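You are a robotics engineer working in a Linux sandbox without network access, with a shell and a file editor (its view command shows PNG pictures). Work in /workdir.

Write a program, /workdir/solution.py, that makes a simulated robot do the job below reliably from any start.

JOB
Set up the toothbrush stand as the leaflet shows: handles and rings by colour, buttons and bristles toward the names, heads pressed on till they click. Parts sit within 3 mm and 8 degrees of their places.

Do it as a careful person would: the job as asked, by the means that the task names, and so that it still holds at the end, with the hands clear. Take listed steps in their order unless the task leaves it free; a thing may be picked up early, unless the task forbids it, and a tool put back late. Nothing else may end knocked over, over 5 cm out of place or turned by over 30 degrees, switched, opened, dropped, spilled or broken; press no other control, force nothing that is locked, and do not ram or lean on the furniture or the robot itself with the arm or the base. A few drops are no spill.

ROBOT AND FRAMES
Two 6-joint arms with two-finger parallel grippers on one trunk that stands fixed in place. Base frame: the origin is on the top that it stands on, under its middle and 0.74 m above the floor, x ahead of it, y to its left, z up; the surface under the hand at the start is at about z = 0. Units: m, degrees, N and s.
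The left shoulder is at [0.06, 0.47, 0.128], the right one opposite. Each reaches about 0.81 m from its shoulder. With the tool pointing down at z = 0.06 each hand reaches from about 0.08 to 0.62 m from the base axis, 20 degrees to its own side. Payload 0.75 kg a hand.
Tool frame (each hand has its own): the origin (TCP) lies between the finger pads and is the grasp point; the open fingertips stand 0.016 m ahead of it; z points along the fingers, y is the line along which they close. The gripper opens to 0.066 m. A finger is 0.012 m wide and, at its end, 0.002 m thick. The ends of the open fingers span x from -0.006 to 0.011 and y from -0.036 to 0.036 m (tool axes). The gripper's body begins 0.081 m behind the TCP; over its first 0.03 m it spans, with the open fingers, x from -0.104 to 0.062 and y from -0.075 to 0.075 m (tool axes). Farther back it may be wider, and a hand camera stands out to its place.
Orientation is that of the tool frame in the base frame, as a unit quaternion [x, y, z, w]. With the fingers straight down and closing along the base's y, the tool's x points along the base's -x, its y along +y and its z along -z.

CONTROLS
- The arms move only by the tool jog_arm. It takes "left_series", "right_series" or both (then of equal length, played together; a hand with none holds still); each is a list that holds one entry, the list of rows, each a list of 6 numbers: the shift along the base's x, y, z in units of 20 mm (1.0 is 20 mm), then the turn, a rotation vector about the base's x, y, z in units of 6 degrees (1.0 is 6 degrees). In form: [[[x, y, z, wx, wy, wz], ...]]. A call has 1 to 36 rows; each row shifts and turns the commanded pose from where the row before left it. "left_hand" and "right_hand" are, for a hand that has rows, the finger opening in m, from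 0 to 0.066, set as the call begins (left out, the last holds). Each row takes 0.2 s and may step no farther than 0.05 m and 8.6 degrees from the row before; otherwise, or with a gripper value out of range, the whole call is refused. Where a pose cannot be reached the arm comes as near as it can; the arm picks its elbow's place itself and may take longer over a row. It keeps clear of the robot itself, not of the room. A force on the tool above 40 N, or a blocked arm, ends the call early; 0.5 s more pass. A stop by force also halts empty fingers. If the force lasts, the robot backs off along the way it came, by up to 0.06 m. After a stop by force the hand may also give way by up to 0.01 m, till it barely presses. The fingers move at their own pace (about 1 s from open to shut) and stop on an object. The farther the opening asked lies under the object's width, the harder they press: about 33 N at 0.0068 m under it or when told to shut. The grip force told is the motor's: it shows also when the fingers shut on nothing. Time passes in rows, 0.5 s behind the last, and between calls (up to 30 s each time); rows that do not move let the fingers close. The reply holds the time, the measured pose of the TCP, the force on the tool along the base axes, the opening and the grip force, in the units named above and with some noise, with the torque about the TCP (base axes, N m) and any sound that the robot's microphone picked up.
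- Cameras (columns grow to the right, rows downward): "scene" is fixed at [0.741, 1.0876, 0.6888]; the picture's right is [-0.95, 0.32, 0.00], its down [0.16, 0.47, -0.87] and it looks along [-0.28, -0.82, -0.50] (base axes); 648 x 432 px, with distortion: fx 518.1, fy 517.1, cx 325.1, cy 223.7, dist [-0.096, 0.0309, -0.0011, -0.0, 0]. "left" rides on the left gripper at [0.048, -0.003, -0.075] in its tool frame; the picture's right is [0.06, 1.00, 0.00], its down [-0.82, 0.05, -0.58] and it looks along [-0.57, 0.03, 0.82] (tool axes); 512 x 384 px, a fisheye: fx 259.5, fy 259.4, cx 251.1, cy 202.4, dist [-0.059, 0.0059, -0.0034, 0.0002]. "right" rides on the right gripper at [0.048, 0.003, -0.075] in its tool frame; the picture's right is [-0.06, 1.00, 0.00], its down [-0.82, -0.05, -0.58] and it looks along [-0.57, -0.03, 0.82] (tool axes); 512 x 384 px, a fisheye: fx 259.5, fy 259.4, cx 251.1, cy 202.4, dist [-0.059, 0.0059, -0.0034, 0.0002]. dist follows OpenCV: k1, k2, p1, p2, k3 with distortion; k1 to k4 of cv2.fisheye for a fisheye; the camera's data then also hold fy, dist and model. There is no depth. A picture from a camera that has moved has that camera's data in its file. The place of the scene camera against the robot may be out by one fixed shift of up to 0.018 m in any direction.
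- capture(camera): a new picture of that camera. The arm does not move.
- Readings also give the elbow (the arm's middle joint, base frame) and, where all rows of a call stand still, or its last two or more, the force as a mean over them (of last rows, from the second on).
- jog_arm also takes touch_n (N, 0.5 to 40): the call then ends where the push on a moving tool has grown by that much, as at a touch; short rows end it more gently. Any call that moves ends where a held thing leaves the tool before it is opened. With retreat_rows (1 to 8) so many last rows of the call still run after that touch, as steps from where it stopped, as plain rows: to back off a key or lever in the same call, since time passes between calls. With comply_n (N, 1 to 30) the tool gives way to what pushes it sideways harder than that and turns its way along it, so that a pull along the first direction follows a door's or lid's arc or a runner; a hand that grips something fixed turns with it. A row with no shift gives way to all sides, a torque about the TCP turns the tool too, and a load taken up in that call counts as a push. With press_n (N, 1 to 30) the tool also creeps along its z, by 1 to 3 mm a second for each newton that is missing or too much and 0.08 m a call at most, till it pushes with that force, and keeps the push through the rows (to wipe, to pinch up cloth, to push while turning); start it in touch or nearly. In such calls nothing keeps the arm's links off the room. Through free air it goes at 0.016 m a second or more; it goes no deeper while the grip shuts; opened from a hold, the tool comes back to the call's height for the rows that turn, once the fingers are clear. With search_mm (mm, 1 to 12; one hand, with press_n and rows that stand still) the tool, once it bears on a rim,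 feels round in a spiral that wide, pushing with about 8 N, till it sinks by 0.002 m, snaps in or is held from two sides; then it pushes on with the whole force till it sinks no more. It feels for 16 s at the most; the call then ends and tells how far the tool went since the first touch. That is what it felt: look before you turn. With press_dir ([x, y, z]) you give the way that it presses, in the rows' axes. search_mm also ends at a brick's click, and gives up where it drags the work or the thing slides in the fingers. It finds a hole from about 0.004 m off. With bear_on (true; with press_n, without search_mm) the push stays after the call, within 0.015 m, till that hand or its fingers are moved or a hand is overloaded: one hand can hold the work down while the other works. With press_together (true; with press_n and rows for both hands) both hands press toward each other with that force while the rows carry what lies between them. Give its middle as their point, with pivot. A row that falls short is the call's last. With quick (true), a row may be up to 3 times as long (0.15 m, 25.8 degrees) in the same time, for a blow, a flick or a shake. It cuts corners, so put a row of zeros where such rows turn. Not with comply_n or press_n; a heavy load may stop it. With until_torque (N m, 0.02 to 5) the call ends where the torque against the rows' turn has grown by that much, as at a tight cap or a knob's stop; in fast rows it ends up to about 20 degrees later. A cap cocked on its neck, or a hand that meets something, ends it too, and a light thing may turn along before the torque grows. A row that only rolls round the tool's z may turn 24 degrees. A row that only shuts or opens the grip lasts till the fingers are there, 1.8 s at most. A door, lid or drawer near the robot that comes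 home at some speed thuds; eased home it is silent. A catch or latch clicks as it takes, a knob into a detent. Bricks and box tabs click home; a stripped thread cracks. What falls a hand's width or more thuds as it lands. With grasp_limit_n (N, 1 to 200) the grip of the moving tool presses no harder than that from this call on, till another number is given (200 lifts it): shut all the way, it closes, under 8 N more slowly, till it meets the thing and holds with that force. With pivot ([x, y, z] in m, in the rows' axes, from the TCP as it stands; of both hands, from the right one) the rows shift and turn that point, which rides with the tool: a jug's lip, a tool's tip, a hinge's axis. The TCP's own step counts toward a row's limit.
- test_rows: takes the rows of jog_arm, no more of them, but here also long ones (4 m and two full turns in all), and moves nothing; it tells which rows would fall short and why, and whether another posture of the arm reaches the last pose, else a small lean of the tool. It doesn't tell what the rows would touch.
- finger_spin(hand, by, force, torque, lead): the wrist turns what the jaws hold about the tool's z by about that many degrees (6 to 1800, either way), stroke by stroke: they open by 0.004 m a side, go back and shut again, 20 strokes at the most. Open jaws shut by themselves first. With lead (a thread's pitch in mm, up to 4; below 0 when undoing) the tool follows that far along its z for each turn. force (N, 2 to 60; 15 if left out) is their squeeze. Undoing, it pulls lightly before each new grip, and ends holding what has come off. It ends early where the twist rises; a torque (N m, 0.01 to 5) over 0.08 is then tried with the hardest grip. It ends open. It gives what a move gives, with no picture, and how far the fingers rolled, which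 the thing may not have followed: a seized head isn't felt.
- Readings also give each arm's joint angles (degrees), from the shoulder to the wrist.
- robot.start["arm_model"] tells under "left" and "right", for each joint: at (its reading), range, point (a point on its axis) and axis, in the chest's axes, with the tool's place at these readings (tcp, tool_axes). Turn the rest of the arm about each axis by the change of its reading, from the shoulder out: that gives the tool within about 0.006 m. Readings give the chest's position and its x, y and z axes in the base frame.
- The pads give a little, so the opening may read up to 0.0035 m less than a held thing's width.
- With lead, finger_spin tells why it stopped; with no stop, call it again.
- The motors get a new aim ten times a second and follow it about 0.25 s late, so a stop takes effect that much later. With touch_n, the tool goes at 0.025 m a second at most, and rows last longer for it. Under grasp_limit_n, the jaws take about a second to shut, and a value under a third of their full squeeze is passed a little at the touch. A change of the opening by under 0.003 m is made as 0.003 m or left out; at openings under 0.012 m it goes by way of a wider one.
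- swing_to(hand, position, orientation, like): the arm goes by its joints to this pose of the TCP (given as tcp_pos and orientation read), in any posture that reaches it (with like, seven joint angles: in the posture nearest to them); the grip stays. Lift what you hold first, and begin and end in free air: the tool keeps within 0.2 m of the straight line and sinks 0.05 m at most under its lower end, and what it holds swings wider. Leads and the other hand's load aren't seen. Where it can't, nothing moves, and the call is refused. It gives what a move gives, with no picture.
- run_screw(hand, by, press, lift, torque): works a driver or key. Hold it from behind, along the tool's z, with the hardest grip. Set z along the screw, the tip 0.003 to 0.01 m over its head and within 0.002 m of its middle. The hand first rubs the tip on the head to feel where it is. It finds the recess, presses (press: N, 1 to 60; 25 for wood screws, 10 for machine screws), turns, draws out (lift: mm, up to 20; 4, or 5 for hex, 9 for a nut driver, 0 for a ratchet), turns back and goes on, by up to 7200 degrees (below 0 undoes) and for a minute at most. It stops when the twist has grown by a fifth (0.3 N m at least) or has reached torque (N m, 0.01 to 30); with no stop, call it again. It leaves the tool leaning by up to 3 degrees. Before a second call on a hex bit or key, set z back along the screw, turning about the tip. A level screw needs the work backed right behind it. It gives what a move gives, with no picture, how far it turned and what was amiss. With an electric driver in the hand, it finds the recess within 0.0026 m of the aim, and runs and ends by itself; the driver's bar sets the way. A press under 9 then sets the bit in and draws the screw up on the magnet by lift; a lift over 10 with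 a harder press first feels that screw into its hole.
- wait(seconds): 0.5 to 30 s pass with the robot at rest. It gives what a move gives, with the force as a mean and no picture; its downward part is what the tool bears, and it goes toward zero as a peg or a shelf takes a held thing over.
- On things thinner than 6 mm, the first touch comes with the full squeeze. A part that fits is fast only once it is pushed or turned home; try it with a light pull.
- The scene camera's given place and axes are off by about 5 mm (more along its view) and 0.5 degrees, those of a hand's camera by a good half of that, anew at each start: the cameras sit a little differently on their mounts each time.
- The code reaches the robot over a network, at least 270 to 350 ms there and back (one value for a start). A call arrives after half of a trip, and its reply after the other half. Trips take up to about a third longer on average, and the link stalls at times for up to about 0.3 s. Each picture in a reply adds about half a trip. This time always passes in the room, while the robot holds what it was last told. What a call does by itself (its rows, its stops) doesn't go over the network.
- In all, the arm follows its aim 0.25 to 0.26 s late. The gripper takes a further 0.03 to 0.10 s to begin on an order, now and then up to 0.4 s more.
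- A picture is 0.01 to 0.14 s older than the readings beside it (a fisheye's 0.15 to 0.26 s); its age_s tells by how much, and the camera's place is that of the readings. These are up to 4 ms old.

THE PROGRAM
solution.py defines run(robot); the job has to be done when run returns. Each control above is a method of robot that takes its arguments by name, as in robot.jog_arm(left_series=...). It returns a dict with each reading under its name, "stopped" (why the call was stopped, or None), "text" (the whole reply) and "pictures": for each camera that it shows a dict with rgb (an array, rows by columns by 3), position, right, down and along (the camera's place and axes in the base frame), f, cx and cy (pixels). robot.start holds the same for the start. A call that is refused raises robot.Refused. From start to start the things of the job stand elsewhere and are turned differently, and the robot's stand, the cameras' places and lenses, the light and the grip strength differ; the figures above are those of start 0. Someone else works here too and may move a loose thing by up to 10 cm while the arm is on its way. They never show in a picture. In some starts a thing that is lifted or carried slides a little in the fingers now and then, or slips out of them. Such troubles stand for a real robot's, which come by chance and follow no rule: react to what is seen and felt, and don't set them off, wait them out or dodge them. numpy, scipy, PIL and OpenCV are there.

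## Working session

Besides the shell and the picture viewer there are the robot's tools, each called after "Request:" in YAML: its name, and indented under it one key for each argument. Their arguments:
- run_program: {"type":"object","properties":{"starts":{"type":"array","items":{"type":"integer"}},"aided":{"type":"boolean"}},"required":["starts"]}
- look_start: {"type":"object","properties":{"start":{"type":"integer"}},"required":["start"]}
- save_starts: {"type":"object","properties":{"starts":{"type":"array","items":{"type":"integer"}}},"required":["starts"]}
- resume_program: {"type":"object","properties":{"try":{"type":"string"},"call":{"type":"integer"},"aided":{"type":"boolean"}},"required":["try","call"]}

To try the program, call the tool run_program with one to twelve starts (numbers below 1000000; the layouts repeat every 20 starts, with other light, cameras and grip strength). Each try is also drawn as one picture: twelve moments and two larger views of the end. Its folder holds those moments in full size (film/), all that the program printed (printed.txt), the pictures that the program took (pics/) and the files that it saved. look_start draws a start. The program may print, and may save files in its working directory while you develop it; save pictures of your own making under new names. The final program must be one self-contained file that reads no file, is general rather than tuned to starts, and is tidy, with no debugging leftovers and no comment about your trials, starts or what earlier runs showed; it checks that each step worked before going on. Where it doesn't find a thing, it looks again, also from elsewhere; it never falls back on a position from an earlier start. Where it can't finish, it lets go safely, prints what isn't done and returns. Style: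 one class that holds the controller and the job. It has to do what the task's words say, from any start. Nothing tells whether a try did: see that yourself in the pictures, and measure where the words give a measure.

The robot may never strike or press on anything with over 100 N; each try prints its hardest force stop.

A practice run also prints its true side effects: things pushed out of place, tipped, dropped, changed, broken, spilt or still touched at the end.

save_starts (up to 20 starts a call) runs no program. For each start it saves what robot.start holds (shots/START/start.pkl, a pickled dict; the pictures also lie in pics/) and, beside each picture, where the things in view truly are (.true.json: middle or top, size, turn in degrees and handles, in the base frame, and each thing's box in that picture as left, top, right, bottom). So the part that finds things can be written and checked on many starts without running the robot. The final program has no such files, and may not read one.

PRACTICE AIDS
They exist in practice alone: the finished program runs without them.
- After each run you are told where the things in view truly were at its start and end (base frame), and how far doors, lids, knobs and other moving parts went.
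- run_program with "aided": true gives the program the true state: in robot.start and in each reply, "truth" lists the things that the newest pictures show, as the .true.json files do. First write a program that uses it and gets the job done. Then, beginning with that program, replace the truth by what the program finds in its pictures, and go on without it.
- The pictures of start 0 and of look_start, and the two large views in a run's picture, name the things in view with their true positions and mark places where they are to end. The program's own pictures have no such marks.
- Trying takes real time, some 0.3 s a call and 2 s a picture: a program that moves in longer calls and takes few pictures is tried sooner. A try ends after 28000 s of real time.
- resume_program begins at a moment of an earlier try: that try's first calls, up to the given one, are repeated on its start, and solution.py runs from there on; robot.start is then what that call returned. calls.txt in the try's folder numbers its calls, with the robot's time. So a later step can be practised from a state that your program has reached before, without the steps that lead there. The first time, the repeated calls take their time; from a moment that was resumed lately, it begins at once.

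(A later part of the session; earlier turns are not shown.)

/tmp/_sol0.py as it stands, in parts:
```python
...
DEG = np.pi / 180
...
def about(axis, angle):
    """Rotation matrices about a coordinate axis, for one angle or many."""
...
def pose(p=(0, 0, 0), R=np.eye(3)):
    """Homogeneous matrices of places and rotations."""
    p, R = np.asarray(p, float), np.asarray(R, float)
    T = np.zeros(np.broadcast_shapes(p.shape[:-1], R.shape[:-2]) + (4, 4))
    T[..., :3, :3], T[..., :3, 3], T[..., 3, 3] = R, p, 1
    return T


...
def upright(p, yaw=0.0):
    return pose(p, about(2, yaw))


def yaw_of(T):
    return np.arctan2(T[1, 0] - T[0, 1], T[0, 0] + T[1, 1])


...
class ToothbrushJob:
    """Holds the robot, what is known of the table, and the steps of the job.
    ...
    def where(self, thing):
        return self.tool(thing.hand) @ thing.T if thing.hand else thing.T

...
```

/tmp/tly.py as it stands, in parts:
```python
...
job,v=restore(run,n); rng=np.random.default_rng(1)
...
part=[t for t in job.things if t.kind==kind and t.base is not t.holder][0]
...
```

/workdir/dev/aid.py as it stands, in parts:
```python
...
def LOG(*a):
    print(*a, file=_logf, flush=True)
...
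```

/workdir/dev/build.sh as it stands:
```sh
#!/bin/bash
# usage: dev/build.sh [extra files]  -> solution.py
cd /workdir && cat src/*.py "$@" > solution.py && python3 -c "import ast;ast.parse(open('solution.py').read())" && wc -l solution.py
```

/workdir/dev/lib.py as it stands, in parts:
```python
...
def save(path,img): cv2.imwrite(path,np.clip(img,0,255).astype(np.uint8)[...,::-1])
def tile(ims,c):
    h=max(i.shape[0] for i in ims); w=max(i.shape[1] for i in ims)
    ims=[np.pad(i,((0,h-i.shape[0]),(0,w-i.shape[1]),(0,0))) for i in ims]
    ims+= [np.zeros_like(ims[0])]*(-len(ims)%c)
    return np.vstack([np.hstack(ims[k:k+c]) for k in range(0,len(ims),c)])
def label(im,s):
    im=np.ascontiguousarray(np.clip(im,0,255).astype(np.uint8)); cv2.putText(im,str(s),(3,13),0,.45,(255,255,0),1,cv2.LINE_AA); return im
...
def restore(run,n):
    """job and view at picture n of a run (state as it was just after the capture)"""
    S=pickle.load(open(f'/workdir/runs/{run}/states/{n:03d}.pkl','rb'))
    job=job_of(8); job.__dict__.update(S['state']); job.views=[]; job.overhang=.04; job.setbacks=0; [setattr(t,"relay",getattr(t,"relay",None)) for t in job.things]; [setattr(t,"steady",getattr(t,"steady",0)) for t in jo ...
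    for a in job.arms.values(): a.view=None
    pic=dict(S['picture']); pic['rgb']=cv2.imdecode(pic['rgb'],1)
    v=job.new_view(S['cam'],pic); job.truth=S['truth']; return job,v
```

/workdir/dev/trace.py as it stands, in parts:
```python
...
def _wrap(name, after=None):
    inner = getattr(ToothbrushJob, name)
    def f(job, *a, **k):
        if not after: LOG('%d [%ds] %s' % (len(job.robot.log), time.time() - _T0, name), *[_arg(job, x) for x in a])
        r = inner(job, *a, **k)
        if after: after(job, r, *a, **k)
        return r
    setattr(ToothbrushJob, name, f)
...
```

```bash
cd /workdir && for r in 018_start20 018_start30 023_start85 023_start92 027_start129; do echo == $r; grep -B3 -A1 -m1 "left the tool" runs/$r/trace.txt | cut -c1-200; done; cat /tmp/o1 | tail -3; ps aux | grep tly | head -3
```

```text
== 018_start20
   #158 l stan:F(0.38,1.00,1.00,115,3)e[7,-3,1]y-0 bloc:T bhand:F phand:F yhand:H(0.45,0.00)e[62,-114,21]y9t0/42 head0*:F(0.30,0.58,0.93,112,2)e[9,-5,-1]y-3t47/42
   #159 l stan:F(0.29,1.00,0.97,57,1)e[7,-3,1]y-0 boar:T bhand:F phand:F yhand:H(0.23,0.00)e[-48,68,-110]y-125t0/92 head0*:F(0.68,0.72,0.96,112,9)e[9,-2,-1]y-32t98/94
   #160 l yhand:H(0.00,0.00)e[16,-70,-18]y-22t0/24 head0*:F(0.73,0.60,0.85,126,3)e[8,-2,0]y-4t23/22
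   TEXT 929 ['stopped in row 6 (left hand): the held thing left the tool; the commanded pose is now the measured one']
SETBACK 929 head: the left arm was stopped: stopped in row 6 (left hand): the held thing left the tool; the commanded pose is now the measured one
== 018_start30
   find thand False 14 score 0.03 [ 0.366 -0.099  0.009] 
   find thand False 14 score 0.11 [ 0.366 -0.099  0.009] 
   find thand False 14 score 0.02 [ 0.366 -0.099  0.009] 
   TEXT 744 ['heard: thud, thud', 'stopped in row 18 (left hand): the held thing left the tool; the commanded pose is now the measured one']
SETBACK 744 head: the left arm was stopped: stopped in row 18 (left hand): the held thing left the tool; the commanded pose is now the measured one
== 023_start85
   #295 r stan:F(0.22,0.97,0.96,73,2)e[1,-2,0]y-0 leaf:T bhand:H(0.42,0.00)e[-47,67,-15]y-32t3/32 head0:T head1*:G(0.95,0.22,0.25,32,-1)e[6,-2,-3]y-9t24/29
   #296 r boar:T bhand:H(0.00,0.00)e[-57,-72,-64]y-145t3/61 head0:F head1*:F(0.69,0.90,0.66,71,13)e[2,1,-1]y-4t64/63 head2:T head0:-2~2.0
   #297 r boar:F thand:F bhand:H(0.26,0.11)e[7,47,9]y5t3/12 phand:F yhand:F tring:F pring:F yring:F head0:F head3:F head1*:F()e[1,0,0]y-2t15/13
   TEXT 1006 ['stopped in row 14 (right hand): the held thing left the tool; the commanded pose is now the measured one']
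SETBACK 1006 the right arm was stopped: stopped in row 14 (right hand): the held thing left the tool; the commanded pose is now the measured one
== 023_start92
222 [546s] set_down thand* 
   #66 l thand*:G(0.74,0.54,0.29,46,-1)e[5,12,16]y4t1/22
   #67 l bloc:T thand*:G(0.73,0.49,0.28,45,-1)e[5,11,17]y4t1/23
   TEXT 231 ['stopped in row 4 (left hand): the held thing left the tool; the commanded pose is now the measured one']
SETBACK 231 the left arm was stopped: stopped in row 4 (left hand): the held thing left the tool; the commanded pose is now the measured one
== 027_start129
   find yhand False 14 score 0.33 [ 0.392 -0.042  0.01 ] 
   find yhand False 14 score 0.33 [ 0.392 -0.042  0.01 ] 
   find yhand False 14 score 0.36 [ 0.392 -0.042  0.01 ] 
   TEXT 561 ['heard: thud', 'stopped in row 36 (right hand): the held thing left the tool; the commanded pose is now the measured one']
SETBACK 561 the right arm was stopped: stopped in row 36 (right hand): the held thing left the tool; the commanded pose is now the measured one
   X [0.308 0.015 0.007] 142.0
   X [0.061 0.328 0.007] 50.0
027_start126 head tS S rS X S S S S S S S S S X S tS tS tS S S
agent     4984  0.0  0.0   4320  2632 ?        S    23:46   0:00 grep tly
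```

```bash
cd /workdir && cat /tmp/o1 | tail -4; pkill -f tly.py; cat > dev/topple.py <<'EOF'
_sd = ToothbrushJob.set_down; _TOP = []
def _set_down(self, part, target, forced=False):
    if part.kind == 'head' and not any(p is part for p in _TOP):
        _TOP.append(part)
        if len(_TOP) != 2: target = target @ pose((0, 0, 0), about(0, -5.5 * DEG)); LOG('   TOPPLE')
    return _sd(self, part, target, forced)
ToothbrushJob.set_down = _set_down
EOF
cat >> dev/trace.py <<'EOF'
def _touched(job, r, part, aim):
    T = job.where(part); E = upright((0, 0, 0), -yaw_of(T)) @ T; LOG('   touched', (np.array([-E[1, 2], E[0, 2]]) / DEG).round(1))
_wrap('touch_down', _touched); _wrap('rake')
EOF
dev/build.sh dev/aid.py dev/trace.py dev/topple.py
```

```text
030_start161 head tS X X tS tS S S tS rrrX tS X rtS tS S tS rS S S S tS
   X [0.308 0.015 0.007] 142.0
   X [0.061 0.328 0.007] 50.0
027_start126 head tS S rS X S S S S S S S S S X S tS tS tS S S
2799 solution.py
```

Request:
run_program:
  starts: [200,189,190,193]
  aided: true

```text
start 200: the program ran to its end; ended at 3029 s after 1065 calls; force stops 0; side effects: none; picture: runs/040_start200/film.png
truly, at the start (base frame, m): toothbrush stand middle [0.45, -0.105, 0.015], turned 69.0 degrees; teal brush handle middle [0.364, -0.315, 0.08], turned 76.0 degrees; teal marker ring middle [0.569, 0.119, 0.004], turned -133.0 degrees; blue brush handle middle [0.484, -0.314, 0.08], turned 99.0 degrees; blue marker ring middle [0.354, 0.191, 0.016], turned -147.0 degrees; pink brush handle middle [0.304, -0.316, 0.08], turned 84.0 degrees; pink marker ring middle [0.64, 0.149, 0.004], turned -26.0 degrees; yellow brush handle middle [0.424, -0.315, 0.08], turned 106.0 degrees; yellow marker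 ring middle [0.463, 0.192, 0.016], turned 122.0 degrees; green rinse cup middle [0.453, 0.344, 0.038], turned -28.0 degrees; fresh brush head middle [0.553, 0.261, 0.052], turned 95.0 degrees; fresh brush head middle [0.494, 0.255, 0.052], turned 95.0 degrees; fresh brush head middle [0.434, 0.25, 0.052], turned 95.0 degrees; fresh brush head middle [0.374, 0.245, 0.052], turned 95.0 degrees; leaflet middle [0.177, 0.051, 0.133], turned 96.0 degrees; handle block middle [0.394, -0.315, 0.012], turned 90.0 degrees
truly, at the end (base frame, m): toothbrush stand middle [0.45, -0.105, 0.015], turned 69.0 degrees; teal brush handle middle [0.406, -0.222, 0.084], turned 69.0 degrees; teal marker ring middle [0.406, -0.222, 0.132], turned 121.0 degrees; blue brush handle middle [0.425, -0.171, 0.084], turned 69.0 degrees; blue marker ring middle [0.425, -0.171, 0.132], turned 19.0 degrees; pink brush handle middle [0.445, -0.12, 0.084], turned 70.0 degrees; pink marker ring middle [0.445, -0.12, 0.132], turned -86.0 degrees; yellow brush handle middle [0.465, -0.067, 0.084], turned 70.0 degrees; yellow marker ring middle [0.464, -0.067, 0.132], turned 3.0 degrees; green rinse cup middle [0.49, -0.001, 0.048], turned 8.0 degrees; fresh brush head middle [0.408, -0.223, 0.179], turned 70.0 degrees; fresh brush head middle [0.427, -0.172, 0.178], turned 69.0 degrees; fresh brush head middle [0.447, -0.121, 0.178], turned 69.0 degrees; fresh brush head middle [0.467, -0.068, 0.178], turned 69.0 degrees
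1065 310 2866s ['something is not where it was', 'something is not where it was', 'the left arm was stopped: stopped in row', 'the left arm fell short']

start 189: the program ran to its end; ended at 1184 s after 246 calls; force stops 10, the hardest at 58 N; side effects: sonic leaflet is still touched; picture: runs/040_start189/film.png
truly, at the start (base frame, m): toothbrush stand middle [0.412, -0.074, 0.015], turned 122.0 degrees; teal brush handle middle [0.336, -0.421, 0.08], turned 77.0 degrees; teal marker ring middle [0.475, 0.147, 0.016], turned 25.0 degrees; blue brush handle middle [0.456, -0.419, 0.08], turned 100.0 degrees; blue marker ring middle [0.135, 0.119, 0.004], turned -113.0 degrees; pink brush handle middle [0.276, -0.421, 0.08], turned 85.0 degrees; pink marker ring middle [0.544, 0.134, 0.016], turned -92.0 degrees; yellow brush handle middle [0.396, -0.42, 0.08], turned 107.0 degrees; yellow marker ring middle [0.363, 0.158, 0.016], turned -91.0 degrees; green rinse cup middle [0.249, 0.264, 0.038], turned 31.0 degrees; fresh brush head middle [0.52, 0.196, 0.052], turned 91.0 degrees; fresh brush head middle [0.46, 0.194, 0.052], turned 91.0 degrees; fresh brush head middle [0.4, 0.193, 0.052], turned 91.0 degrees; fresh brush head middle [0.34, 0.191, 0.052], turned 91.0 degrees; leaflet middle [0.171, -0.138, 0.133], turned 92.0 degrees; peg board middle [0.429, 0.166, 0.014], turned 91.0 degrees
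truly, at the end (base frame, m): toothbrush stand middle [0.412, -0.074, 0.015], turned 122.0 degrees; teal brush handle middle [0.336, -0.421, 0.08], turned 77.0 degrees; teal marker ring middle [0.475, 0.147, 0.016], turned 25.0 degrees; blue brush handle middle [0.456, -0.419, 0.08], turned 100.0 degrees; blue marker ring middle [0.135, 0.119, 0.004], turned -113.0 degrees; pink brush handle middle [0.276, -0.421, 0.08], turned 85.0 degrees; pink marker ring middle [0.544, 0.134, 0.016], turned -92.0 degrees; yellow brush handle middle [0.396, -0.42, 0.08], turned 107.0 degrees; yellow marker ring middle [0.363, 0.158, 0.016], turned -91.0 degrees; green rinse cup middle [0.249, 0.264, 0.038], turned 31.0 degrees; fresh brush head middle [0.52, 0.196, 0.052], turned 91.0 degrees; fresh brush head middle [0.46, 0.194, 0.052], turned 91.0 degrees; fresh brush head middle [0.4, 0.193, 0.052], turned 91.0 degrees; fresh brush head middle [0.34, 0.191, 0.052], turned 91.0 degrees; leaflet middle [0.09, -0.139, 0.139], turned 69.0 degrees; handle block middle [0.366, -0.42, 0.012], turned 91.0 degrees
aborted
246 78 999s ['something is not where it was', 'the left arm was stopped: stopped in row', 'the right arm was stopped: stopped in ro', 'the right arm was stopped: stopped in ro', 'the right arm was stopped: stopped in ro', 'the right arm was stopped: stopped in ro']

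start 190: the program ran to its end; ended at 2368 s after 841 calls; force stops 0; side effects: none; picture: runs/040_start190/film.png
truly, at the start (base frame, m): toothbrush stand middle [0.399, 0.021, 0.015], turned 75.0 degrees; teal brush handle middle [0.416, -0.254, 0.08], turned 72.0 degrees; teal marker ring middle [0.538, 0.298, 0.016], turned 92.0 degrees; blue brush handle middle [0.535, -0.262, 0.08], turned 95.0 degrees; blue marker ring middle [0.241, 0.17, 0.004], turned 94.0 degrees; pink brush handle middle [0.356, -0.249, 0.08], turned 80.0 degrees; pink marker ring middle [0.577, 0.292, 0.016], turned 59.0 degrees; yellow brush handle middle [0.475, -0.258, 0.08], turned 102.0 degrees; yellow marker ring middle [0.527, 0.144, 0.004], turned -164.0 degrees; green rinse cup middle [0.48, 0.495, 0.038], turned 28.0 degrees; fresh brush head middle [0.599, 0.355, 0.052], turned 92.0 degrees; fresh brush head middle [0.539, 0.353, 0.052], turned 92.0 degrees; fresh brush head middle [0.479, 0.352, 0.052], turned 92.0 degrees; fresh brush head middle [0.419, 0.35, 0.052], turned 92.0 degrees; leaflet middle [0.182, -0.077, 0.133], turned 96.0 degrees; handle block middle [0.445, -0.256, 0.012], turned 86.0 degrees
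truly, at the end (base frame, m): toothbrush stand middle [0.399, 0.021, 0.015], turned 75.0 degrees; teal brush handle middle [0.366, -0.1, 0.084], turned 79.0 degrees; teal marker ring middle [0.366, -0.1, 0.132], turned 19.0 degrees; blue brush handle middle [0.381, -0.046, 0.084], turned 76.0 degrees; blue marker ring middle [0.381, -0.046, 0.132], turned 110.0 degrees; pink brush handle middle [0.395, 0.006, 0.084], turned 70.0 degrees; pink marker ring middle [0.395, 0.005, 0.132], turned -93.0 degrees; yellow brush handle middle [0.41, 0.06, 0.084], turned 73.0 degrees; yellow marker ring middle [0.41, 0.06, 0.132], turned -161.0 degrees; green rinse cup middle [0.429, 0.129, 0.048], turned -159.0 degrees; fresh brush head middle [0.383, -0.047, 0.178], turned 76.0 degrees; fresh brush head middle [0.412, 0.059, 0.178], turned 75.0 degrees; fresh brush head middle [0.397, 0.005, 0.178], turned 77.0 degrees; fresh brush head middle [0.368, -0.101, 0.178], turned 78.0 degrees
841 237 2236s ['something is not where it was']

start 193: the program ran to its end; ended at 2672 s after 887 calls; force stops 0; side effects: none; picture: runs/040_start193/film.png
truly, at the start (base frame, m): toothbrush stand middle [0.45, -0.105, 0.015], turned 101.0 degrees; teal brush handle middle [0.399, -0.346, 0.08], turned 59.0 degrees; teal marker ring middle [0.484, 0.166, 0.016], turned -27.0 degrees; blue brush handle middle [0.513, -0.383, 0.08], turned 82.0 degrees; blue marker ring middle [0.326, 0.135, 0.004], turned 161.0 degrees; pink brush handle middle [0.341, -0.328, 0.08], turned 67.0 degrees; pink marker ring middle [0.541, 0.112, 0.004], turned -30.0 degrees; yellow brush handle middle [0.456, -0.365, 0.08], turned 89.0 degrees; yellow marker ring middle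 [0.458, 0.213, 0.016], turned -20.0 degrees; green rinse cup middle [0.411, 0.357, 0.038], turned -34.0 degrees; fresh brush head middle [0.56, 0.248, 0.052], turned 92.0 degrees; fresh brush head middle [0.5, 0.246, 0.052], turned 92.0 degrees; fresh brush head middle [0.44, 0.244, 0.052], turned 92.0 degrees; fresh brush head middle [0.38, 0.241, 0.052], turned 92.0 degrees; leaflet middle [0.187, -0.032, 0.133], turned 91.0 degrees; blue clamp collar middle [0.38, 0.95, 0.012], turned 90.0 degrees
truly, at the end (base frame, m): toothbrush stand middle [0.45, -0.105, 0.015], turned 101.0 degrees; teal brush handle middle [0.473, -0.228, 0.084], turned 100.0 degrees; teal marker ring middle [0.472, -0.228, 0.132], turned 139.0 degrees; blue brush handle middle [0.463, -0.174, 0.084], turned 101.0 degrees; blue marker ring middle [0.463, -0.174, 0.132], turned 150.0 degrees; pink brush handle middle [0.452, -0.12, 0.084], turned 101.0 degrees; pink marker ring middle [0.452, -0.12, 0.132], turned -116.0 degrees; yellow brush handle middle [0.443, -0.065, 0.084], turned 100.0 degrees; yellow marker ring middle [0.442, -0.066, 0.132], turned 165.0 degrees; green rinse cup middle [0.411, 0.357, 0.038], turned -34.0 degrees; fresh brush head middle [0.558, 0.246, 0.052], turned 92.0 degrees; fresh brush head middle [0.476, -0.228, 0.178], turned 98.0 degrees; fresh brush head middle [0.445, -0.065, 0.178], turned 100.0 degrees; fresh brush head middle [0.378, 0.241, 0.052], turned 91.0 degrees; peg board middle [0.467, 0.216, 0.014], turned 91.0 degrees
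aborted
887 288 2314s ['something is not where it was', 'no way to handle the head', 'no way to handle the head', 'no way to handle the head', 'no way to handle the head', 'no way to handle the head']
```

```bash
cd /workdir; head -90 runs/040_start189/trace.txt | cut -c1-210
```

```text
0 [0s] survey
   find leaf False 14 score 0.41 [ 0.  0. -1.] 
   find boar False 14 score 0.48 [ 0.  0. -1.] 
   find bloc False 14 score 0.31 [ 0.  0. -1.] 
   find cup True 14 score 0.53 [0.254 0.263 0.   ] e[5,-1,-1]
   find thand False 14 score 0.23 [ 0.  0. -1.] 
   find bhand False 14 score 0.38 [ 0.  0. -1.] 
   find phand False 14 score 0.28 [ 0.  0. -1.] 
   find yhand False 14 score 0.27 [ 0.  0. -1.] 
   find tring False 14 score 0.39 [ 0.  0. -1.] 
   find bring True 14 score 0.48 [0.14  0.118 0.   ] e[5,-1,0]
   find pring False 14 score 0.35 [ 0.  0. -1.] 
   find yring False 14 score 0.37 [ 0.  0. -1.] 
   find head0 False 14 score 0.42 [ 0.  0. -1.] 
   find head1 False 14 score 0.44 [ 0.  0. -1.] 
   find head2 False 14 score 0.47 [ 0.  0. -1.] 
   find head3 False 14 score 0.46 [ 0.  0. -1.] 
   find leaf False 14 score 0.40 [ 0.  0. -1.] 
   find boar False 14 score 0.48 [ 0.  0. -1.] 
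   find bloc False 14 score 0.31 [ 0.  0. -1.] 
   find cup True 14 score 0.53 [0.254 0.264 0.   ] e[5,0,-1]
   find thand False 14 score 0.24 [ 0.  0. -1.] 
   find bhand True 14 score 0.53 [0.327 0.882 0.009] e[-138,1253,-15]y159t40/0
   find phand False 14 score 0.29 [ 0.  0. -1.] 
   find yhand False 14 score 0.28 [ 0.  0. -1.] 
   find tring False 14 score 0.39 [ 0.  0. -1.] 
   find bring True 14 score 0.51 [0.14  0.119 0.   ] e[5,0,0]
   find pring False 14 score 0.34 [ 0.  0. -1.] 
   find yring False 14 score 0.38 [ 0.  0. -1.] 
   find head0 False 14 score 0.47 [ 0.  0. -1.] 
   find head1 False 14 score 0.46 [ 0.  0. -1.] 
   find head2 False 14 score 0.43 [ 0.  0. -1.] 
   find head3 False 14 score 0.46 [ 0.  0. -1.] 
   find leaf False 14 score 0.39 [ 0.  0. -1.] 
   find boar False 14 score 0.46 [ 0.  0. -1.] 
   find bloc False 14 score 0.28 [ 0.  0. -1.] 
   find thand False 14 score 0.24 [ 0.  0. -1.] 
   find phand False 14 score 0.29 [ 0.  0. -1.] 
   find yhand False 14 score 0.34 [ 0.  0. -1.] 
   find tring False 14 score 0.30 [ 0.  0. -1.] 
   find pring False 14 score 0.35 [ 0.  0. -1.] 
   find yring False 14 score 0.35 [ 0.  0. -1.] 
   find head0 False 14 score 0.47 [ 0.  0. -1.] 
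   find head1 False 14 score 0.47 [ 0.  0. -1.] 
   find head2 False 14 score 0.46 [ 0.  0. -1.] 
   find head3 False 14 score 0.47 [ 0.  0. -1.] 
   find leaf False 14 score 0.40 [ 0.  0. -1.] 
   find boar False 14 score 0.46 [ 0.  0. -1.] 
   find bloc False 14 score 0.27 [ 0.  0. -1.] 
   find thand False 14 score 0.24 [ 0.  0. -1.] 
   find phand False 14 score 0.29 [ 0.  0. -1.] 
   find yhand False 14 score 0.34 [ 0.  0. -1.] 
   find tring False 14 score 0.30 [ 0.  0. -1.] 
   find pring False 14 score 0.35 [ 0.  0. -1.] 
   find yring False 14 score 0.35 [ 0.  0. -1.] 
   find head0 False 14 score 0.47 [ 0.  0. -1.] 
   find head1 False 14 score 0.46 [ 0.  0. -1.] 
   find head2 False 14 score 0.46 [ 0.  0. -1.] 
   find head3 False 14 score 0.46 [ 0.  0. -1.] 
   find leaf False 14 score 0.44 [ 0.  0. -1.] 
   find boar False 14 score 0.50 [ 0.  0. -1.] 
   find bloc False 14 score 0.38 [ 0.  0. -1.] 
   find thand False 14 score 0.25 [ 0.  0. -1.] 
   find phand False 14 score 0.29 [ 0.  0. -1.] 
   find yhand False 14 score 0.30 [ 0.  0. -1.] 
   find tring False 14 score 0.34 [ 0.  0. -1.] 
   find pring False 14 score 0.38 [ 0.  0. -1.] 
   find yring False 14 score 0.34 [ 0.  0. -1.] 
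   find head0 False 14 score 0.50 [ 0.  0. -1.] 
   find head1 False 14 score 0.58 [ 0.  0. -1.] 
   find head2 False 14 score 0.50 [ 0.  0. -1.] 
   find head3 False 14 score 0.40 [ 0.  0. -1.] 
   find leaf False 14 score 0.44 [ 0.  0. -1.] 
   find boar True 14 score 0.50 [0.43  0.167 0.   ] 
   find bloc True 14 score 0.39 [0.557 0.965 0.   ] 
   find thand False 14 score 0.25 [ 0.  0. -1.] 
   find phand False 14 score 0.28 [ 0.  0. -1.] 
   find yhand False 14 score 0.30 [ 0.  0. -1.] 
   find tring False 14 score 0.31 [ 0.  0. -1.] 
   find pring True 14 score 0.51 [0.548 0.137 0.012] e[4,3,0]
   find yring True 14 score 0.53 [0.366 0.158 0.012] e[3,0,0]
   find head0 True 14 score 0.61 [-0.418  0.817  0.   ] e[-760,627,-12]y140
   find head1 False 14 score 0.57 [ 0.  0. -1.] 
   find head2 False 14 score 0.57 [ 0.  0. -1.] 
   find head3 False 14 score 0.57 [ 0.  0. -1.] 
   find leaf False 14 score 0.46 [ 0.  0. -1.] 
   find thand True 14 score 0.49 [ 0.34  -0.419  0.   ] e[4,2,-6]y-31
   find phand True 14 score 0.55 [ 0.278 -0.421  0.   ] e[2,0,-6]y66
   find yhand True 14 score 0.45 [ 0.397 -0.422  0.   ] e[1,-2,-6]y121
   find tring True 14 score 0.55 [0.476 0.146 0.012] e[1,-1,0]
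```

```bash
cd /workdir && sed -n 1,240p src/40_finding.py
```

```text
    # ------------------------------------------------------------ finding things by their colour

    def sort_colours(self, view):
        """Finds how much each pixel looks like each colour, with the table as the standard."""
        camera = self.arms.get(view.name, self.scene)
        log = np.log(view.image + 6)
        hue, view.light = log[..., [0, 2]] - log[..., 1:2], log.mean(2)
        uv = project(view, self.table_points(0.012) * [1, 1, 0])
        uv = uv[sample(self.open_mask(view, Record(kind='table', hue='white', lost=True)), uv) > 0.9]
        hues, lights = sample(hue, uv), sample(view.light, uv)
        blue = usual = np.median(camera.blues, 0) if len(camera.blues) > 2 else TABLE_BLUE
        for reach in (0.07, 0.06) if len(camera.blues) > 2 else (0.13, 0.1, 0.07):
            shown = (np.linalg.norm(hues - blue, axis=1) < reach) & (lights > 3.7)
            if shown.sum() > 60:
                blue, camera.light = np.median(hues[shown], 0), np.median(lights[shown])
        if blue is not usual:
            camera.blues.append(blue)
        view.hue = (hue - (blue + np.median(camera.blues or [blue], 0)) / 2).astype(np.float32)
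        cells = np.clip(view.hue * 100 + 200, 0, 399)
        view.like = {name: cv2.remap(chart, cells, None, cv2.INTER_LINEAR) for name, chart in HUE_CHARTS.items()}
        view.like['white'] *= np.clip((view.light - camera.light + 0.8) / 0.3, 0, 1)

    def open_mask(self, view, thing):
        """One for the pixels that may show this thing; a half where it has a confusing ground, zero where it cannot show."""
        reach = self.depth_of(view, thing)
        glare = (view.image.min(2) > 215) & (thing.hue != 'white')
        mask, ground = ((view.depth < reach) | glare).astype(np.uint8), view.blocked.copy()
        for other in self.things:
            if other is thing or other.lost:
                continue
            if other.kind in PART_BALLS:
                balls = self.balls_of(other) + [0, 0, 0, 0.003 * (other.hue == thing.hue)]
                if thing.kind not in PART_BALLS or self.in_front(view, other, thing):
                    self.draw_balls(mask, view, balls)
                elif other.hue == thing.hue:
                    self.draw_balls(ground, view, balls)
            elif other.kind == 'leaflet' or other.hue == thing.hue:
                corners = LEAFLET_BULK * [1.04, 1.08, 1.04] if other.kind == 'leaflet' else box_corners(
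                    SLABS[other.kind] * [0.5, 0.5, 1] + 0.003)
                depth = self.solid_depth(view, carry(other.T, corners))
                mask |= depth < reach
                ground |= depth < FAR
            elif other.kind == 'stand' and thing.kind == 'ring' and carry(inverse(other.T), view.T[:3, 3])[1] < -0.04:
                mask |= self.solid_depth(view, carry(other.T, box_corners([0.16, 0.003, 0.031]) - [0, 0.04, 0])) < reach
        return (1 - mask) * (1 - 0.5 * ground.astype(np.float32))

    def depth_of(self, view, thing):
        """How far from the camera something may be and still hide some of a thing."""
        if thing.lost or thing.kind not in PART_BALLS:
            return FAR
        return np.linalg.norm(self.balls_of(thing)[:, :3] - view.T[:3, 3], axis=1).max()

    def in_front(self, view, one, other):
        """Whether one thing may hide some of the other."""
        places = np.array([self.where(thing)[:3, 3] for thing in (one, other)]) - view.T[:3, 3]
        if np.linalg.norm((places[0] - places[1])[:2]) < 0.015:
            return other.lost or places[0, 2] > places[1, 2]
        return other.lost or np.linalg.norm(places[0, :2]) < np.linalg.norm(places[1, :2]) - 0.015 or bool(one.hand)

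    def match(self, view, mask, thing, T, widen=1.0):
        """For poses T: the share of the outline that the view shows, and the share where it looks like the thing."""
        inner, outer = probes(thing.kind, T, view, widen)
        within, without = project(view, inner), project(view, outer)
        exposed = self.exposed(thing, inner.reshape(-1, 3), view.T[:3, 3]).reshape(inner.shape[:-1])
        beside = sample(mask, without)
        shown = np.minimum(2 * sample(mask, within), 1) * exposed * (0.3 + 0.7 * beside)
        beside = np.maximum(2 * beside - 1, 0)
        if thing.kind == 'leaflet':
            # Seen edge on it tells nothing, and little against walls and floor, which are as pale as it is.
            ray = unit(outer - view.T[:3, 3])
            behind = view.T[:3, 3] - ray * view.T[2, 3] / np.minimum(ray[..., 2:], -1e-3)
            squarely = np.abs((ray * (T[:, None, :3, :3] @ LEAFLET_NORMAL)).sum(-1))
            shown = shown * np.clip(squarely / 0.4, 0, 1) ** 2 * (0.3 + 0.7 * self.on_table(behind))
        elif thing.hue == 'white':
            beside = beside * np.clip(1.3 - np.abs(sample(view.light, within) - sample(view.light, without)) / 0.2, 0, 1)
        alike = sample(view.like[thing.hue], within)
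        if thing.kind == 'ring':
            # So small a thing blurs into its ground: its colour need show only in part of it.
            contrast = np.linalg.norm(sample(view.hue, within) - sample(view.hue, without), axis=-1)
            alike = np.maximum(alike, np.minimum(contrast / 0.3, 1) * np.minimum(3 * alike.mean(1, keepdims=True), 1))
        return shown.mean(1), (shown * alike * (1 - beside * sample(view.like[thing.hue], without))).mean(1)

    def ground(self, points):
        """The height of what lies under these points."""
        height = np.zeros(points.shape[:-1])
        for slab in self.things:
            if slab.kind in SLABS and not slab.lost:
                local, size = carry(inverse(slab.T), points)[..., :2], SLABS[slab.kind]
                height[(np.abs(local) < size[:2] / 2).all(-1)] = size[2]
                for seat in SEATS[slab.kind]:
                    height[np.linalg.norm(local - seat[:2], axis=-1) < 0.008] = seat[2]
        return height

    def resting(self, kind, places):
        """The poses in which a thing rests, for rows of (x and y of its middle, yaw, tilt, roll)."""
        R = about(2, places[:, 2]) @ about(1, places[:, 3])
        T = pose(np.c_[places[:, :2], np.zeros(len(places))] - LENGTH.get(kind, 0) / 2 * R[..., 2], R)
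        if kind in PROFILES:
            radius, z = PROFILES[kind][PROFILES[kind][:, 0] > 0.003].T
            centres = carry(T, z[:, None] * UP)
            low = centres + radius[:, None] * R[:, None, :, 0] * (places[:, 3, None, None] > 0)
            T[:, 2, 3] += (self.ground(low) - low[..., 2]).max(1)
        return T @ upright((0, 0, 0), places[:, 4] * (kind == 'head'))

    def seeds(self, thing, views, masks, n):
        """Places where a thing might be, going by the pixels of its colour."""
        random, kind, T = self.random, thing.kind, thing.T
        tilt = np.round(tilt_of(T) / (np.pi / 2)) % 2 * np.pi / 2
        found = [np.r_[carry(T, LENGTH.get(kind, 0) / 2 * UP)[:2], np.arctan2(T[1, 2], T[0, 2]) if tilt else yaw_of(T), tilt, 0]]
        for view, mask in zip(views, masks):
            v, u = np.nonzero(view.like[thing.hue] * mask > 0.5)
            if not len(u):
                continue
            chosen = random.integers(len(u), size=4 * n)
            tilt = random.choice([0, 90 * DEG, 50 * DEG], 4 * n, p=[0.5, 0.4, 0.1]) * (kind in PROFILES)
            places = np.c_[np.zeros((4 * n, 2)), random.uniform(-np.pi, np.pi, 4 * n), tilt, np.zeros(4 * n)]
            if kind in SLABS:
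                spots = random.uniform([-0.5, -0.5, 1], [0.5, 0.5, 1], (4 * n, 3)) * SLABS[kind]
            elif kind == 'leaflet':
                spots = LEAFLET[0] + random.uniform(0, 1, (4 * n, 2)) @ (LEAFLET[[1, 3]] - LEAFLET[0])
            else:
                spots = random.uniform(0.1, 0.8, (4 * n, 1)) * LENGTH[kind] * UP
            spots = carry(self.resting(kind, places), spots[:, None])[:, 0]
            level = spots[:, 2] + (kind in PROFILES) * random.uniform(0, 0.012, 4 * n)
            places[:, :2] = (on_level(view, np.c_[u[chosen], v[chosen]], level) - spots)[:, :2]
            found.append(places[self.on_table(places)][:n])
        for slab in self.things if kind in PROFILES else ():
            if slab.kind in SEATS:
                seats = carry(slab.T, np.vstack([SEATS[slab.kind], SEATS[slab.kind] * [-1, 1, 1]]))
                found.append(np.c_[seats[:, :2], np.zeros((len(seats), 3))])
        return np.vstack(found)

    def on_table(self, points, margin=0.0):
        return ((points[..., :2] > self.table[0] + margin) & (points[..., :2] < self.table[1] - margin)).all(-1)

    def search(self, thing, views):
        """The resting pose in which a thing best matches these views, and how well."""
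        kind, random = thing.kind, self.random
        masks = [self.open_mask(view, thing) for view in views]
        small = kind in PROFILES
        places = self.seeds(thing, views, masks, (2000 if small else 6000) // len(views))
        step = np.array([0.008, 0.008, 0.4, 0.3] if small else [0.03, 0.03, 0.15, 0])
        for widen, kept in ((2.5, 80), (2, 60), (2, 40), (1.5, 25), (1, 15), (1, 8), (1, 4), (1, 1)):
            T = self.resting(kind, places)
            shown, alike = 0.3, 0.0
            for view, mask in zip(views, masks):
                weight = np.minimum(view.focal[0] / 500 / np.linalg.norm(T[:, :3, 3] - view.T[:3, 3], axis=1), 2) ** 2
                seen, matched = self.match(view, mask, thing, T, widen)
                shown, alike = shown + weight * seen, alike + weight * matched
            unusual = 0.04 * (places[:, 3] > 0) + 0.04 * ~np.isin(places[:, 3], (0, 90 * DEG))
            score = alike / shown * self.on_table(places) - unusual
            order = np.argsort(-score)[:kept]
            best = T[order[0]], score[order[0]]
            changed = np.repeat(places[order], 500 // kept, 0)
            changed[:, :3] += step[:3] * random.normal(size=(len(changed), 3)) * random.lognormal(-0.5, 1, (len(changed), 1))
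            changed[:, 2] += np.pi * (random.random(len(changed)) < 0.15)
            changed[:, 4] += random.choice([0, 0.3, 3], len(changed)) * random.normal(size=len(changed))
            leaning = (changed[:, 3] > 0) & (random.random(len(changed)) < 0.4)
            changed[leaning, 3] = np.clip(changed[leaning, 3] + step[3] * random.normal(size=leaning.sum()), 0, 90 * DEG)
            places, step = np.vstack([places[order], changed]), step * 0.72
        return best

    def find_table(self, views):
        """Sets the bounds of the table to the rectangle in which the views show its blue."""
        grid = np.stack(np.meshgrid(np.arange(-0.6, 1.0, 0.01), np.arange(-1, 1, 0.01), [0], indexing='ij'), -1)[:, :, 0]
        blue = np.zeros(grid.shape[:2])
        for view in views:
            blue += sample((view.like['table'] - 0.3) * (1 - view.blocked), project(view, grid))
        spans = [slice(None), slice(50, 150)]
        for axis in (0, 1, 0, 1):
            sums = np.r_[0, np.cumsum(blue[:, spans[1]].sum(1) if axis == 0 else blue[spans[0]].sum(0))]
            end = np.argmax(sums - np.minimum.accumulate(sums))
            spans[axis] = slice(end - np.argmin(sums[end::-1]), max(end, 1))
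        corners = grid[spans[0], spans[1]][[0, -1], [0, -1], :2]
        self.table = np.array([np.minimum(corners[0], BASES[0]), np.maximum(corners[1], BASES[1])])

    def find(self, thing, views, lenience=0.0):
        """Searches the views for a thing and notes where it is; False if they do not show it.

        lenience goes for mere obstacles, of which a guess is better than nothing.
        """
        thing.lost = True
        T, score = self.search(thing, views)
        score += lenience * (thing in (self.leaflet, self.block, self.board))
        if score < FOUND[thing.kind] or (thing is self.stand and T[:3, 0] @ thing.T[:3, 0] < 0):
            return False
        tilt = tilt_of(T)
        level = [0.0004, 0.5 * DEG] if tilt < DEG else [0.001, 4 * DEG] if tilt > 89 * DEG else [0.003, 12 * DEG]
        if thing.kind not in PROFILES:
            level = [0.0002, 0.05 * DEG]
        if thing.kind in ('block', 'board') and T[:3, 0] @ thing.T[:3, 0] < 0:
            T = T @ upright((0, 0, 0), np.pi)
        under = [slab for slab in (self.stand, self.board, self.block) if thing.kind in PROFILES and not slab.lost
                 and box_distance(T[:3, 3], slab.T, SLABS[slab.kind] * [0.5, 0.5, 1]) < 0.001]
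        self.relocate(thing, T, [0.008, 0.008, level[0], level[1], level[1], 4 * DEG], under[0] if under else None)
        thing.fits = thing.facing = 0
        return True

    def observe(self, view, thing, support=0.6):
        """Measures a thing in a view and tells how that went."""
        prior, T = self.seeming_doubt(view, thing), self.where(thing)
        mask = self.open_mask(view, thing)
        root = np.linalg.cholesky(prior + np.diag([0.0005] * 3 + [0.003] * 3) ** 2)
        x = np.zeros((1, 6))
        for step, n, kept, widen in ((1.3, 300, 15, 2), (0.5, 150, 8, 1.5), (0.25, 100, 4, 1), (0.12, 60, 1, 1)):
            x = np.vstack([x, np.repeat(x, n // len(x), 0) + step * self.random.normal(size=(n // len(x) * len(x), 6))])
            shown, alike = self.match(view, mask, thing, nudged_many(T, x @ root.T), widen)
            if kept == 15 and shown.mean() < 0.2:
                x, shown, alike = 0 * x, 0 * shown, 0 * alike
                break
            order = np.argsort(0.004 * np.square(x).sum(1) - alike / (shown + 0.1))[:kept]
            x, shown, alike = x[order], shown[order], alike[order]
        verdict = THERE if alike[0] > 0.3 * shown[0] else GONE if shown[0] > 0.5 else HIDDEN
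        thing.report = (shown[0], alike[0] / max(shown[0], .01))  # DEV
        if thing.kind == 'leaflet' or (verdict != THERE and not thing.hand):
            return verdict
        fit = self.fit(view, thing, T, prior, root @ x[0] * (np.trace(prior[:3, :3]) > 0.0015 ** 2 and not thing.hand))
        good = fit and fit.support > support + 0.1 * (verdict != THERE) and fit.count > (50 if thing.kind in SLABS else 14)
        good = good and self.absorb(view, thing, fit, 40)
        thing.report += (fit.support, fit.count, getattr(fit, 'odds', -1)) if fit else ()  # DEV
        if thing.hand and not good:
            return GONE if fit and fit.support < 0.5 and len(fit.good) > 30 else THERE if fit else HIDDEN
        return FITTED if good else verdict

    def see_ring(self, view, ring):
        """Tells whether a ring is on its handle: it then covers the white collar with its colour."""
        T = self.where(ring.holder)
        eye = carry(inverse(T), view.T[:3, 3]) - SHOULDER_Z * UP
        angles = np.arctan2(eye[1], eye[0]) + np.arange(-40, 41, 10) * DEG
        uv = project(view, carry(T, np.c_[0.00475 * np.cos(angles), 0.00475 * np.sin(angles), SHOULDER_Z + 0.003 + 0 * angles]))
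        blocked = self.hidden_mask(view, ring, skip=self.riders(ring.holder))
        if ring.holder.verdict != FITTED or unit(eye)[2] > 0.94 or sample(1 - blocked.astype(np.float32), uv).min() < 0.9:
            return HIDDEN
        share = sample(view.like[ring.hue], uv).mean()
        ring.report = (share, unit(eye)[2])  # DEV
        return FITTED if share > 0.6 else GONE if share < 0.35 else HIDDEN

    def find_stand(self, views):
        """Takes the stand from the view that shows it best; the views that agree set their cameras by it."""
```

```bash
cd /workdir && sed -n 240,290p src/40_finding.py; cat src/25_colours.py | head -50; cat > /tmp/t189.py <<'EOF'
exec(open('/workdir/dev/lib.py').read())
run=sys.argv[1]; ims=[]
for n in map(int,sys.argv[2:]):
    job,v=restore(run,n)
    c=np.dstack([v.like['wood'],v.like['white'],v.like['table']])*255
    ims+= [label(cv2.resize(v.image,(400,300)),f'{n} {v.name}'),label(cv2.resize(c,(400,300)),'')]
print(job.table,[(np.round(c.blues,2).tolist(),round(c.light,2)) for c in (*job.arms.values(),job.scene)])
save('/tmp/v.png',tile(ims,4))
EOF
OMP_NUM_THREADS=1 python3 /tmp/t189.py 040_start189 1 2 3 4 5 7 8 9
```

```text
        """Takes the stand from the view that shows it best; the views that agree set their cameras by it."""
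        stand = self.stand
        found = sorted((self.search(stand, [view]) + (view,) for view in views), key=lambda one: -one[1])
        if found[0][1] < FOUND['stand']:
            return []
        self.reset(stand, found[0][0], [0.05, 0.05, 0.0002, 0.05 * DEG, 0.05 * DEG, 6 * DEG])
        fit = self.fit(found[0][2], stand, stand.T, np.diag([0.005] * 3 + [2 * DEG] * 3) ** 2)
        if not fit or fit.support < 0.6:
            stand.lost = True
            return []
        self.absorb(found[0][2], stand, fit)
        return [found[0][2]] + [view for _, _, view in found[1:] if self.observe(view, stand) == FITTED]

    def find_all(self, wanted, views, lenience):
        """Searches the views for these things; twice over, as each thing found explains some of what they show."""
        for view in views:
            self.aim_view(view)
            self.mask_robot(view)
        for thing in wanted * (len(wanted) > 1):
            self.find(thing, views)
        for thing in wanted:
            if self.find(thing, views, lenience):
                measured = 0
                for view in sorted(views, key=lambda view: np.linalg.norm(view.T[:3, 3] - thing.T[:3, 3]) / view.focal[0]):
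                    measured += measured < 3 and self.observe(view, thing) == FITTED

    # ------------------------------------------------------------ which way buttons and bristles face

    def spin(self, thing, angle, spread):
        """Turns what is known of a thing about its own axis, and doubts the result by spread."""
        thing.T = thing.T @ upright((0, 0, 0), angle)
        self.covariance[thing.slot, thing.slot][3:, 3:] += spread ** 2 * np.outer(thing.T[:3, 2], thing.T[:3, 2])

    def see_button(self, view, handle):
        """Looks for the button on the side of a handle that faces the camera."""
        T = self.where(handle)
        eye = carry(inverse(T), view.T[:3, 3]) - BUTTON_Z * UP
        fit = abs(unit(eye)[2]) < 0.88 and self.fit(view, handle, T, np.diag([0.0015] * 3 + [DEG] * 3) ** 2)
        if not fit or fit.support < 0.6:
            return False
        T = nudged(T, fit.nudge)
        aside = np.arange(-76, 77, 2) * DEG
        angles, z = np.arctan2(eye[0], -eye[1]) + aside, np.arange(-0.014, 0.0141, 0.0005)
        radial = np.c_[np.sin(angles), -np.cos(angles), 0 * angles]
        uv = project(view, carry(T, 0.0149 * radial + (BUTTON_Z + z)[:, None, None] * UP))
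        hue, free = sample(view.hue, uv), sample(1 - self.hidden_mask(view, handle).astype(np.float32), uv)
        body = np.median(hue[:, 20:-20].reshape(-1, 2), 0)
        to_white = np.mean(HUES['white'], 0) - body
        if to_white @ to_white < 0.3 ** 2:
            return False
        pale = np.clip((hue - body) @ to_white / (to_white @ to_white), 0, 1)


# ---------------------------------------------------------------- colours and rough matching

# Each colour is a stretch, from washed out to full, in (log red/green, log blue/green), counted from the table's.
TABLE_BLUE = np.array([-0.16, 0.15])
HUES = {'table': [[-0.05, 0.05], [0.04, -0.05]], 'white': [[0.16, -0.16], [0.24, -0.28]],
        'wood': [[0.33, -0.42], [0.41, -0.58]], 'green': [[-0.01, -0.26], [-0.2, -0.48]],
        'teal': [[-0.26, -0.13], [-1.2, -0.12]], 'blue': [[-0.04, 0.23], [-0.35, 0.65]],
        'pink': [[0.36, -0.01], [0.85, 0.09]], 'yellow': [[0.3, -0.78], [0.36, -1.9]]}
HUE_OF = {'stand': 'white', 'leaflet': 'white', 'head': 'white', 'block': 'wood', 'board': 'wood', 'cup': 'green'}


def hue_charts():
    """For each colour, how much each cell of the colour plane belongs to it."""
    plane = np.stack(np.meshgrid(*[np.arange(-200, 200) / 100] * 2), -1)
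    charts = []
    for a, b in np.array(list(HUES.values())):
        along = np.clip((plane - a) @ (b - a) / np.square(b - a).sum(), 0, 1)
        charts.append(-np.linalg.norm(plane - a - along[..., None] * (b - a), axis=-1) / 0.025)
    charts = np.exp(charts - np.max(charts, 0))
    return dict(zip(HUES, (charts / charts.sum(0)).astype(np.float32)))


HUE_CHARTS = hue_charts()


def probe_rows(sides, *ends):
    """Rows of (height, radius, margin inward, margin outward, angle round the line of sight)."""
    rows = [(*station, angle) for station in sides for angle in (0, 180)]
    rows += [(*station, sign * angle) for station, sign in zip(ends, (-1, 1)) for angle in (35, 70, 110, 145)]
    return np.array(rows) * [0.001, 0.001, 0.001, 0.001, DEG]


PROBES = {'handle': probe_rows([(z, 14, 4, 4) for z in (8, 32, 50, 70, 85, 97)] + [(114, 10.3, 3, 3)],
                               (0, 14, 5, 4), (117, 9.5, 3, 4)),
          'ring': probe_rows([(1, 9, 1.7, 2), (7, 9, 1.7, 2)], (0, 9, 1.7, 2), (8, 9, 1.7, 2)),
          'head': probe_rows([(4, 6.5, 3, 3), (14, 5.8, 3, 3), (25, 4.8, 2.5, 3), (36, 3.7, 2.2, 3)], (0, 6.5, 3, 4)),
          'cup': probe_rows([(8, 24, 7, 6), (28, 25, 7, 6), (48, 26, 7, 6), (68, 27, 7, 6)], (0, 23.5, 7, 6), (75, 27, 7, 6))}
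BRUSH_CORNERS = np.array([[x * side, y, z] for x, y in ((4.8, 2.2), (4.2, -11)) for side in (-1, 1) for z in (58, 78)]) / 1000
FOUND = {'stand': 0.55, 'leaflet': 0.57, 'board': 0.5, 'block': 0.4, 'cup': 0.45, 'handle': 0.4, 'ring': 0.42, 'head': 0.6}
LENGTH = {'handle': SHAFT_TOP, 'ring': RING_HEIGHT, 'head': 0.08, 'cup': 0.075}
SEATS = {'stand': np.c_[HOLE_X, np.zeros(5), np.full(5, HOLE_FLOOR)],
         'block': np.array([[0, y, 0.006] for y in (-0.09, -0.03, 0.03, 0.09)]),
         'board': np.array([[0.028, y, 0.012] for y in (-0.09, -0.03, 0.03, 0.09)])}


def flat_probes(kind, eye, margin):
    """Pairs of points within and without the outline of a slab or the leaflet, seen from eyes in its frame."""
    size = SLABS.get(kind)
[[-0.1  -0.68]
 [ 0.61  0.59]] [([[-0.17000000178813934, 0.1599999964237213], [-0.1899999976158142, 0.17000000178813934], [-0.1899999976158142, 0.18000000715255737], [-0.20000000298023224, 0.18000000715255737]], np.float32(4.98)), ([[-0.10000000149011612, 0.019999999552965164], [-0.12999999523162842, 0.05000000074505806], [-0.1599999964237213, 0.07999999821186066], [-0.12999999523162842, 0.05000000074505806], [-0.12999999523162842, 0.05000000074505806]], np.float32(5.2)), ([[-0.1899999976158142, 0.20000000298023224]], np.float32(4.92))]
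```

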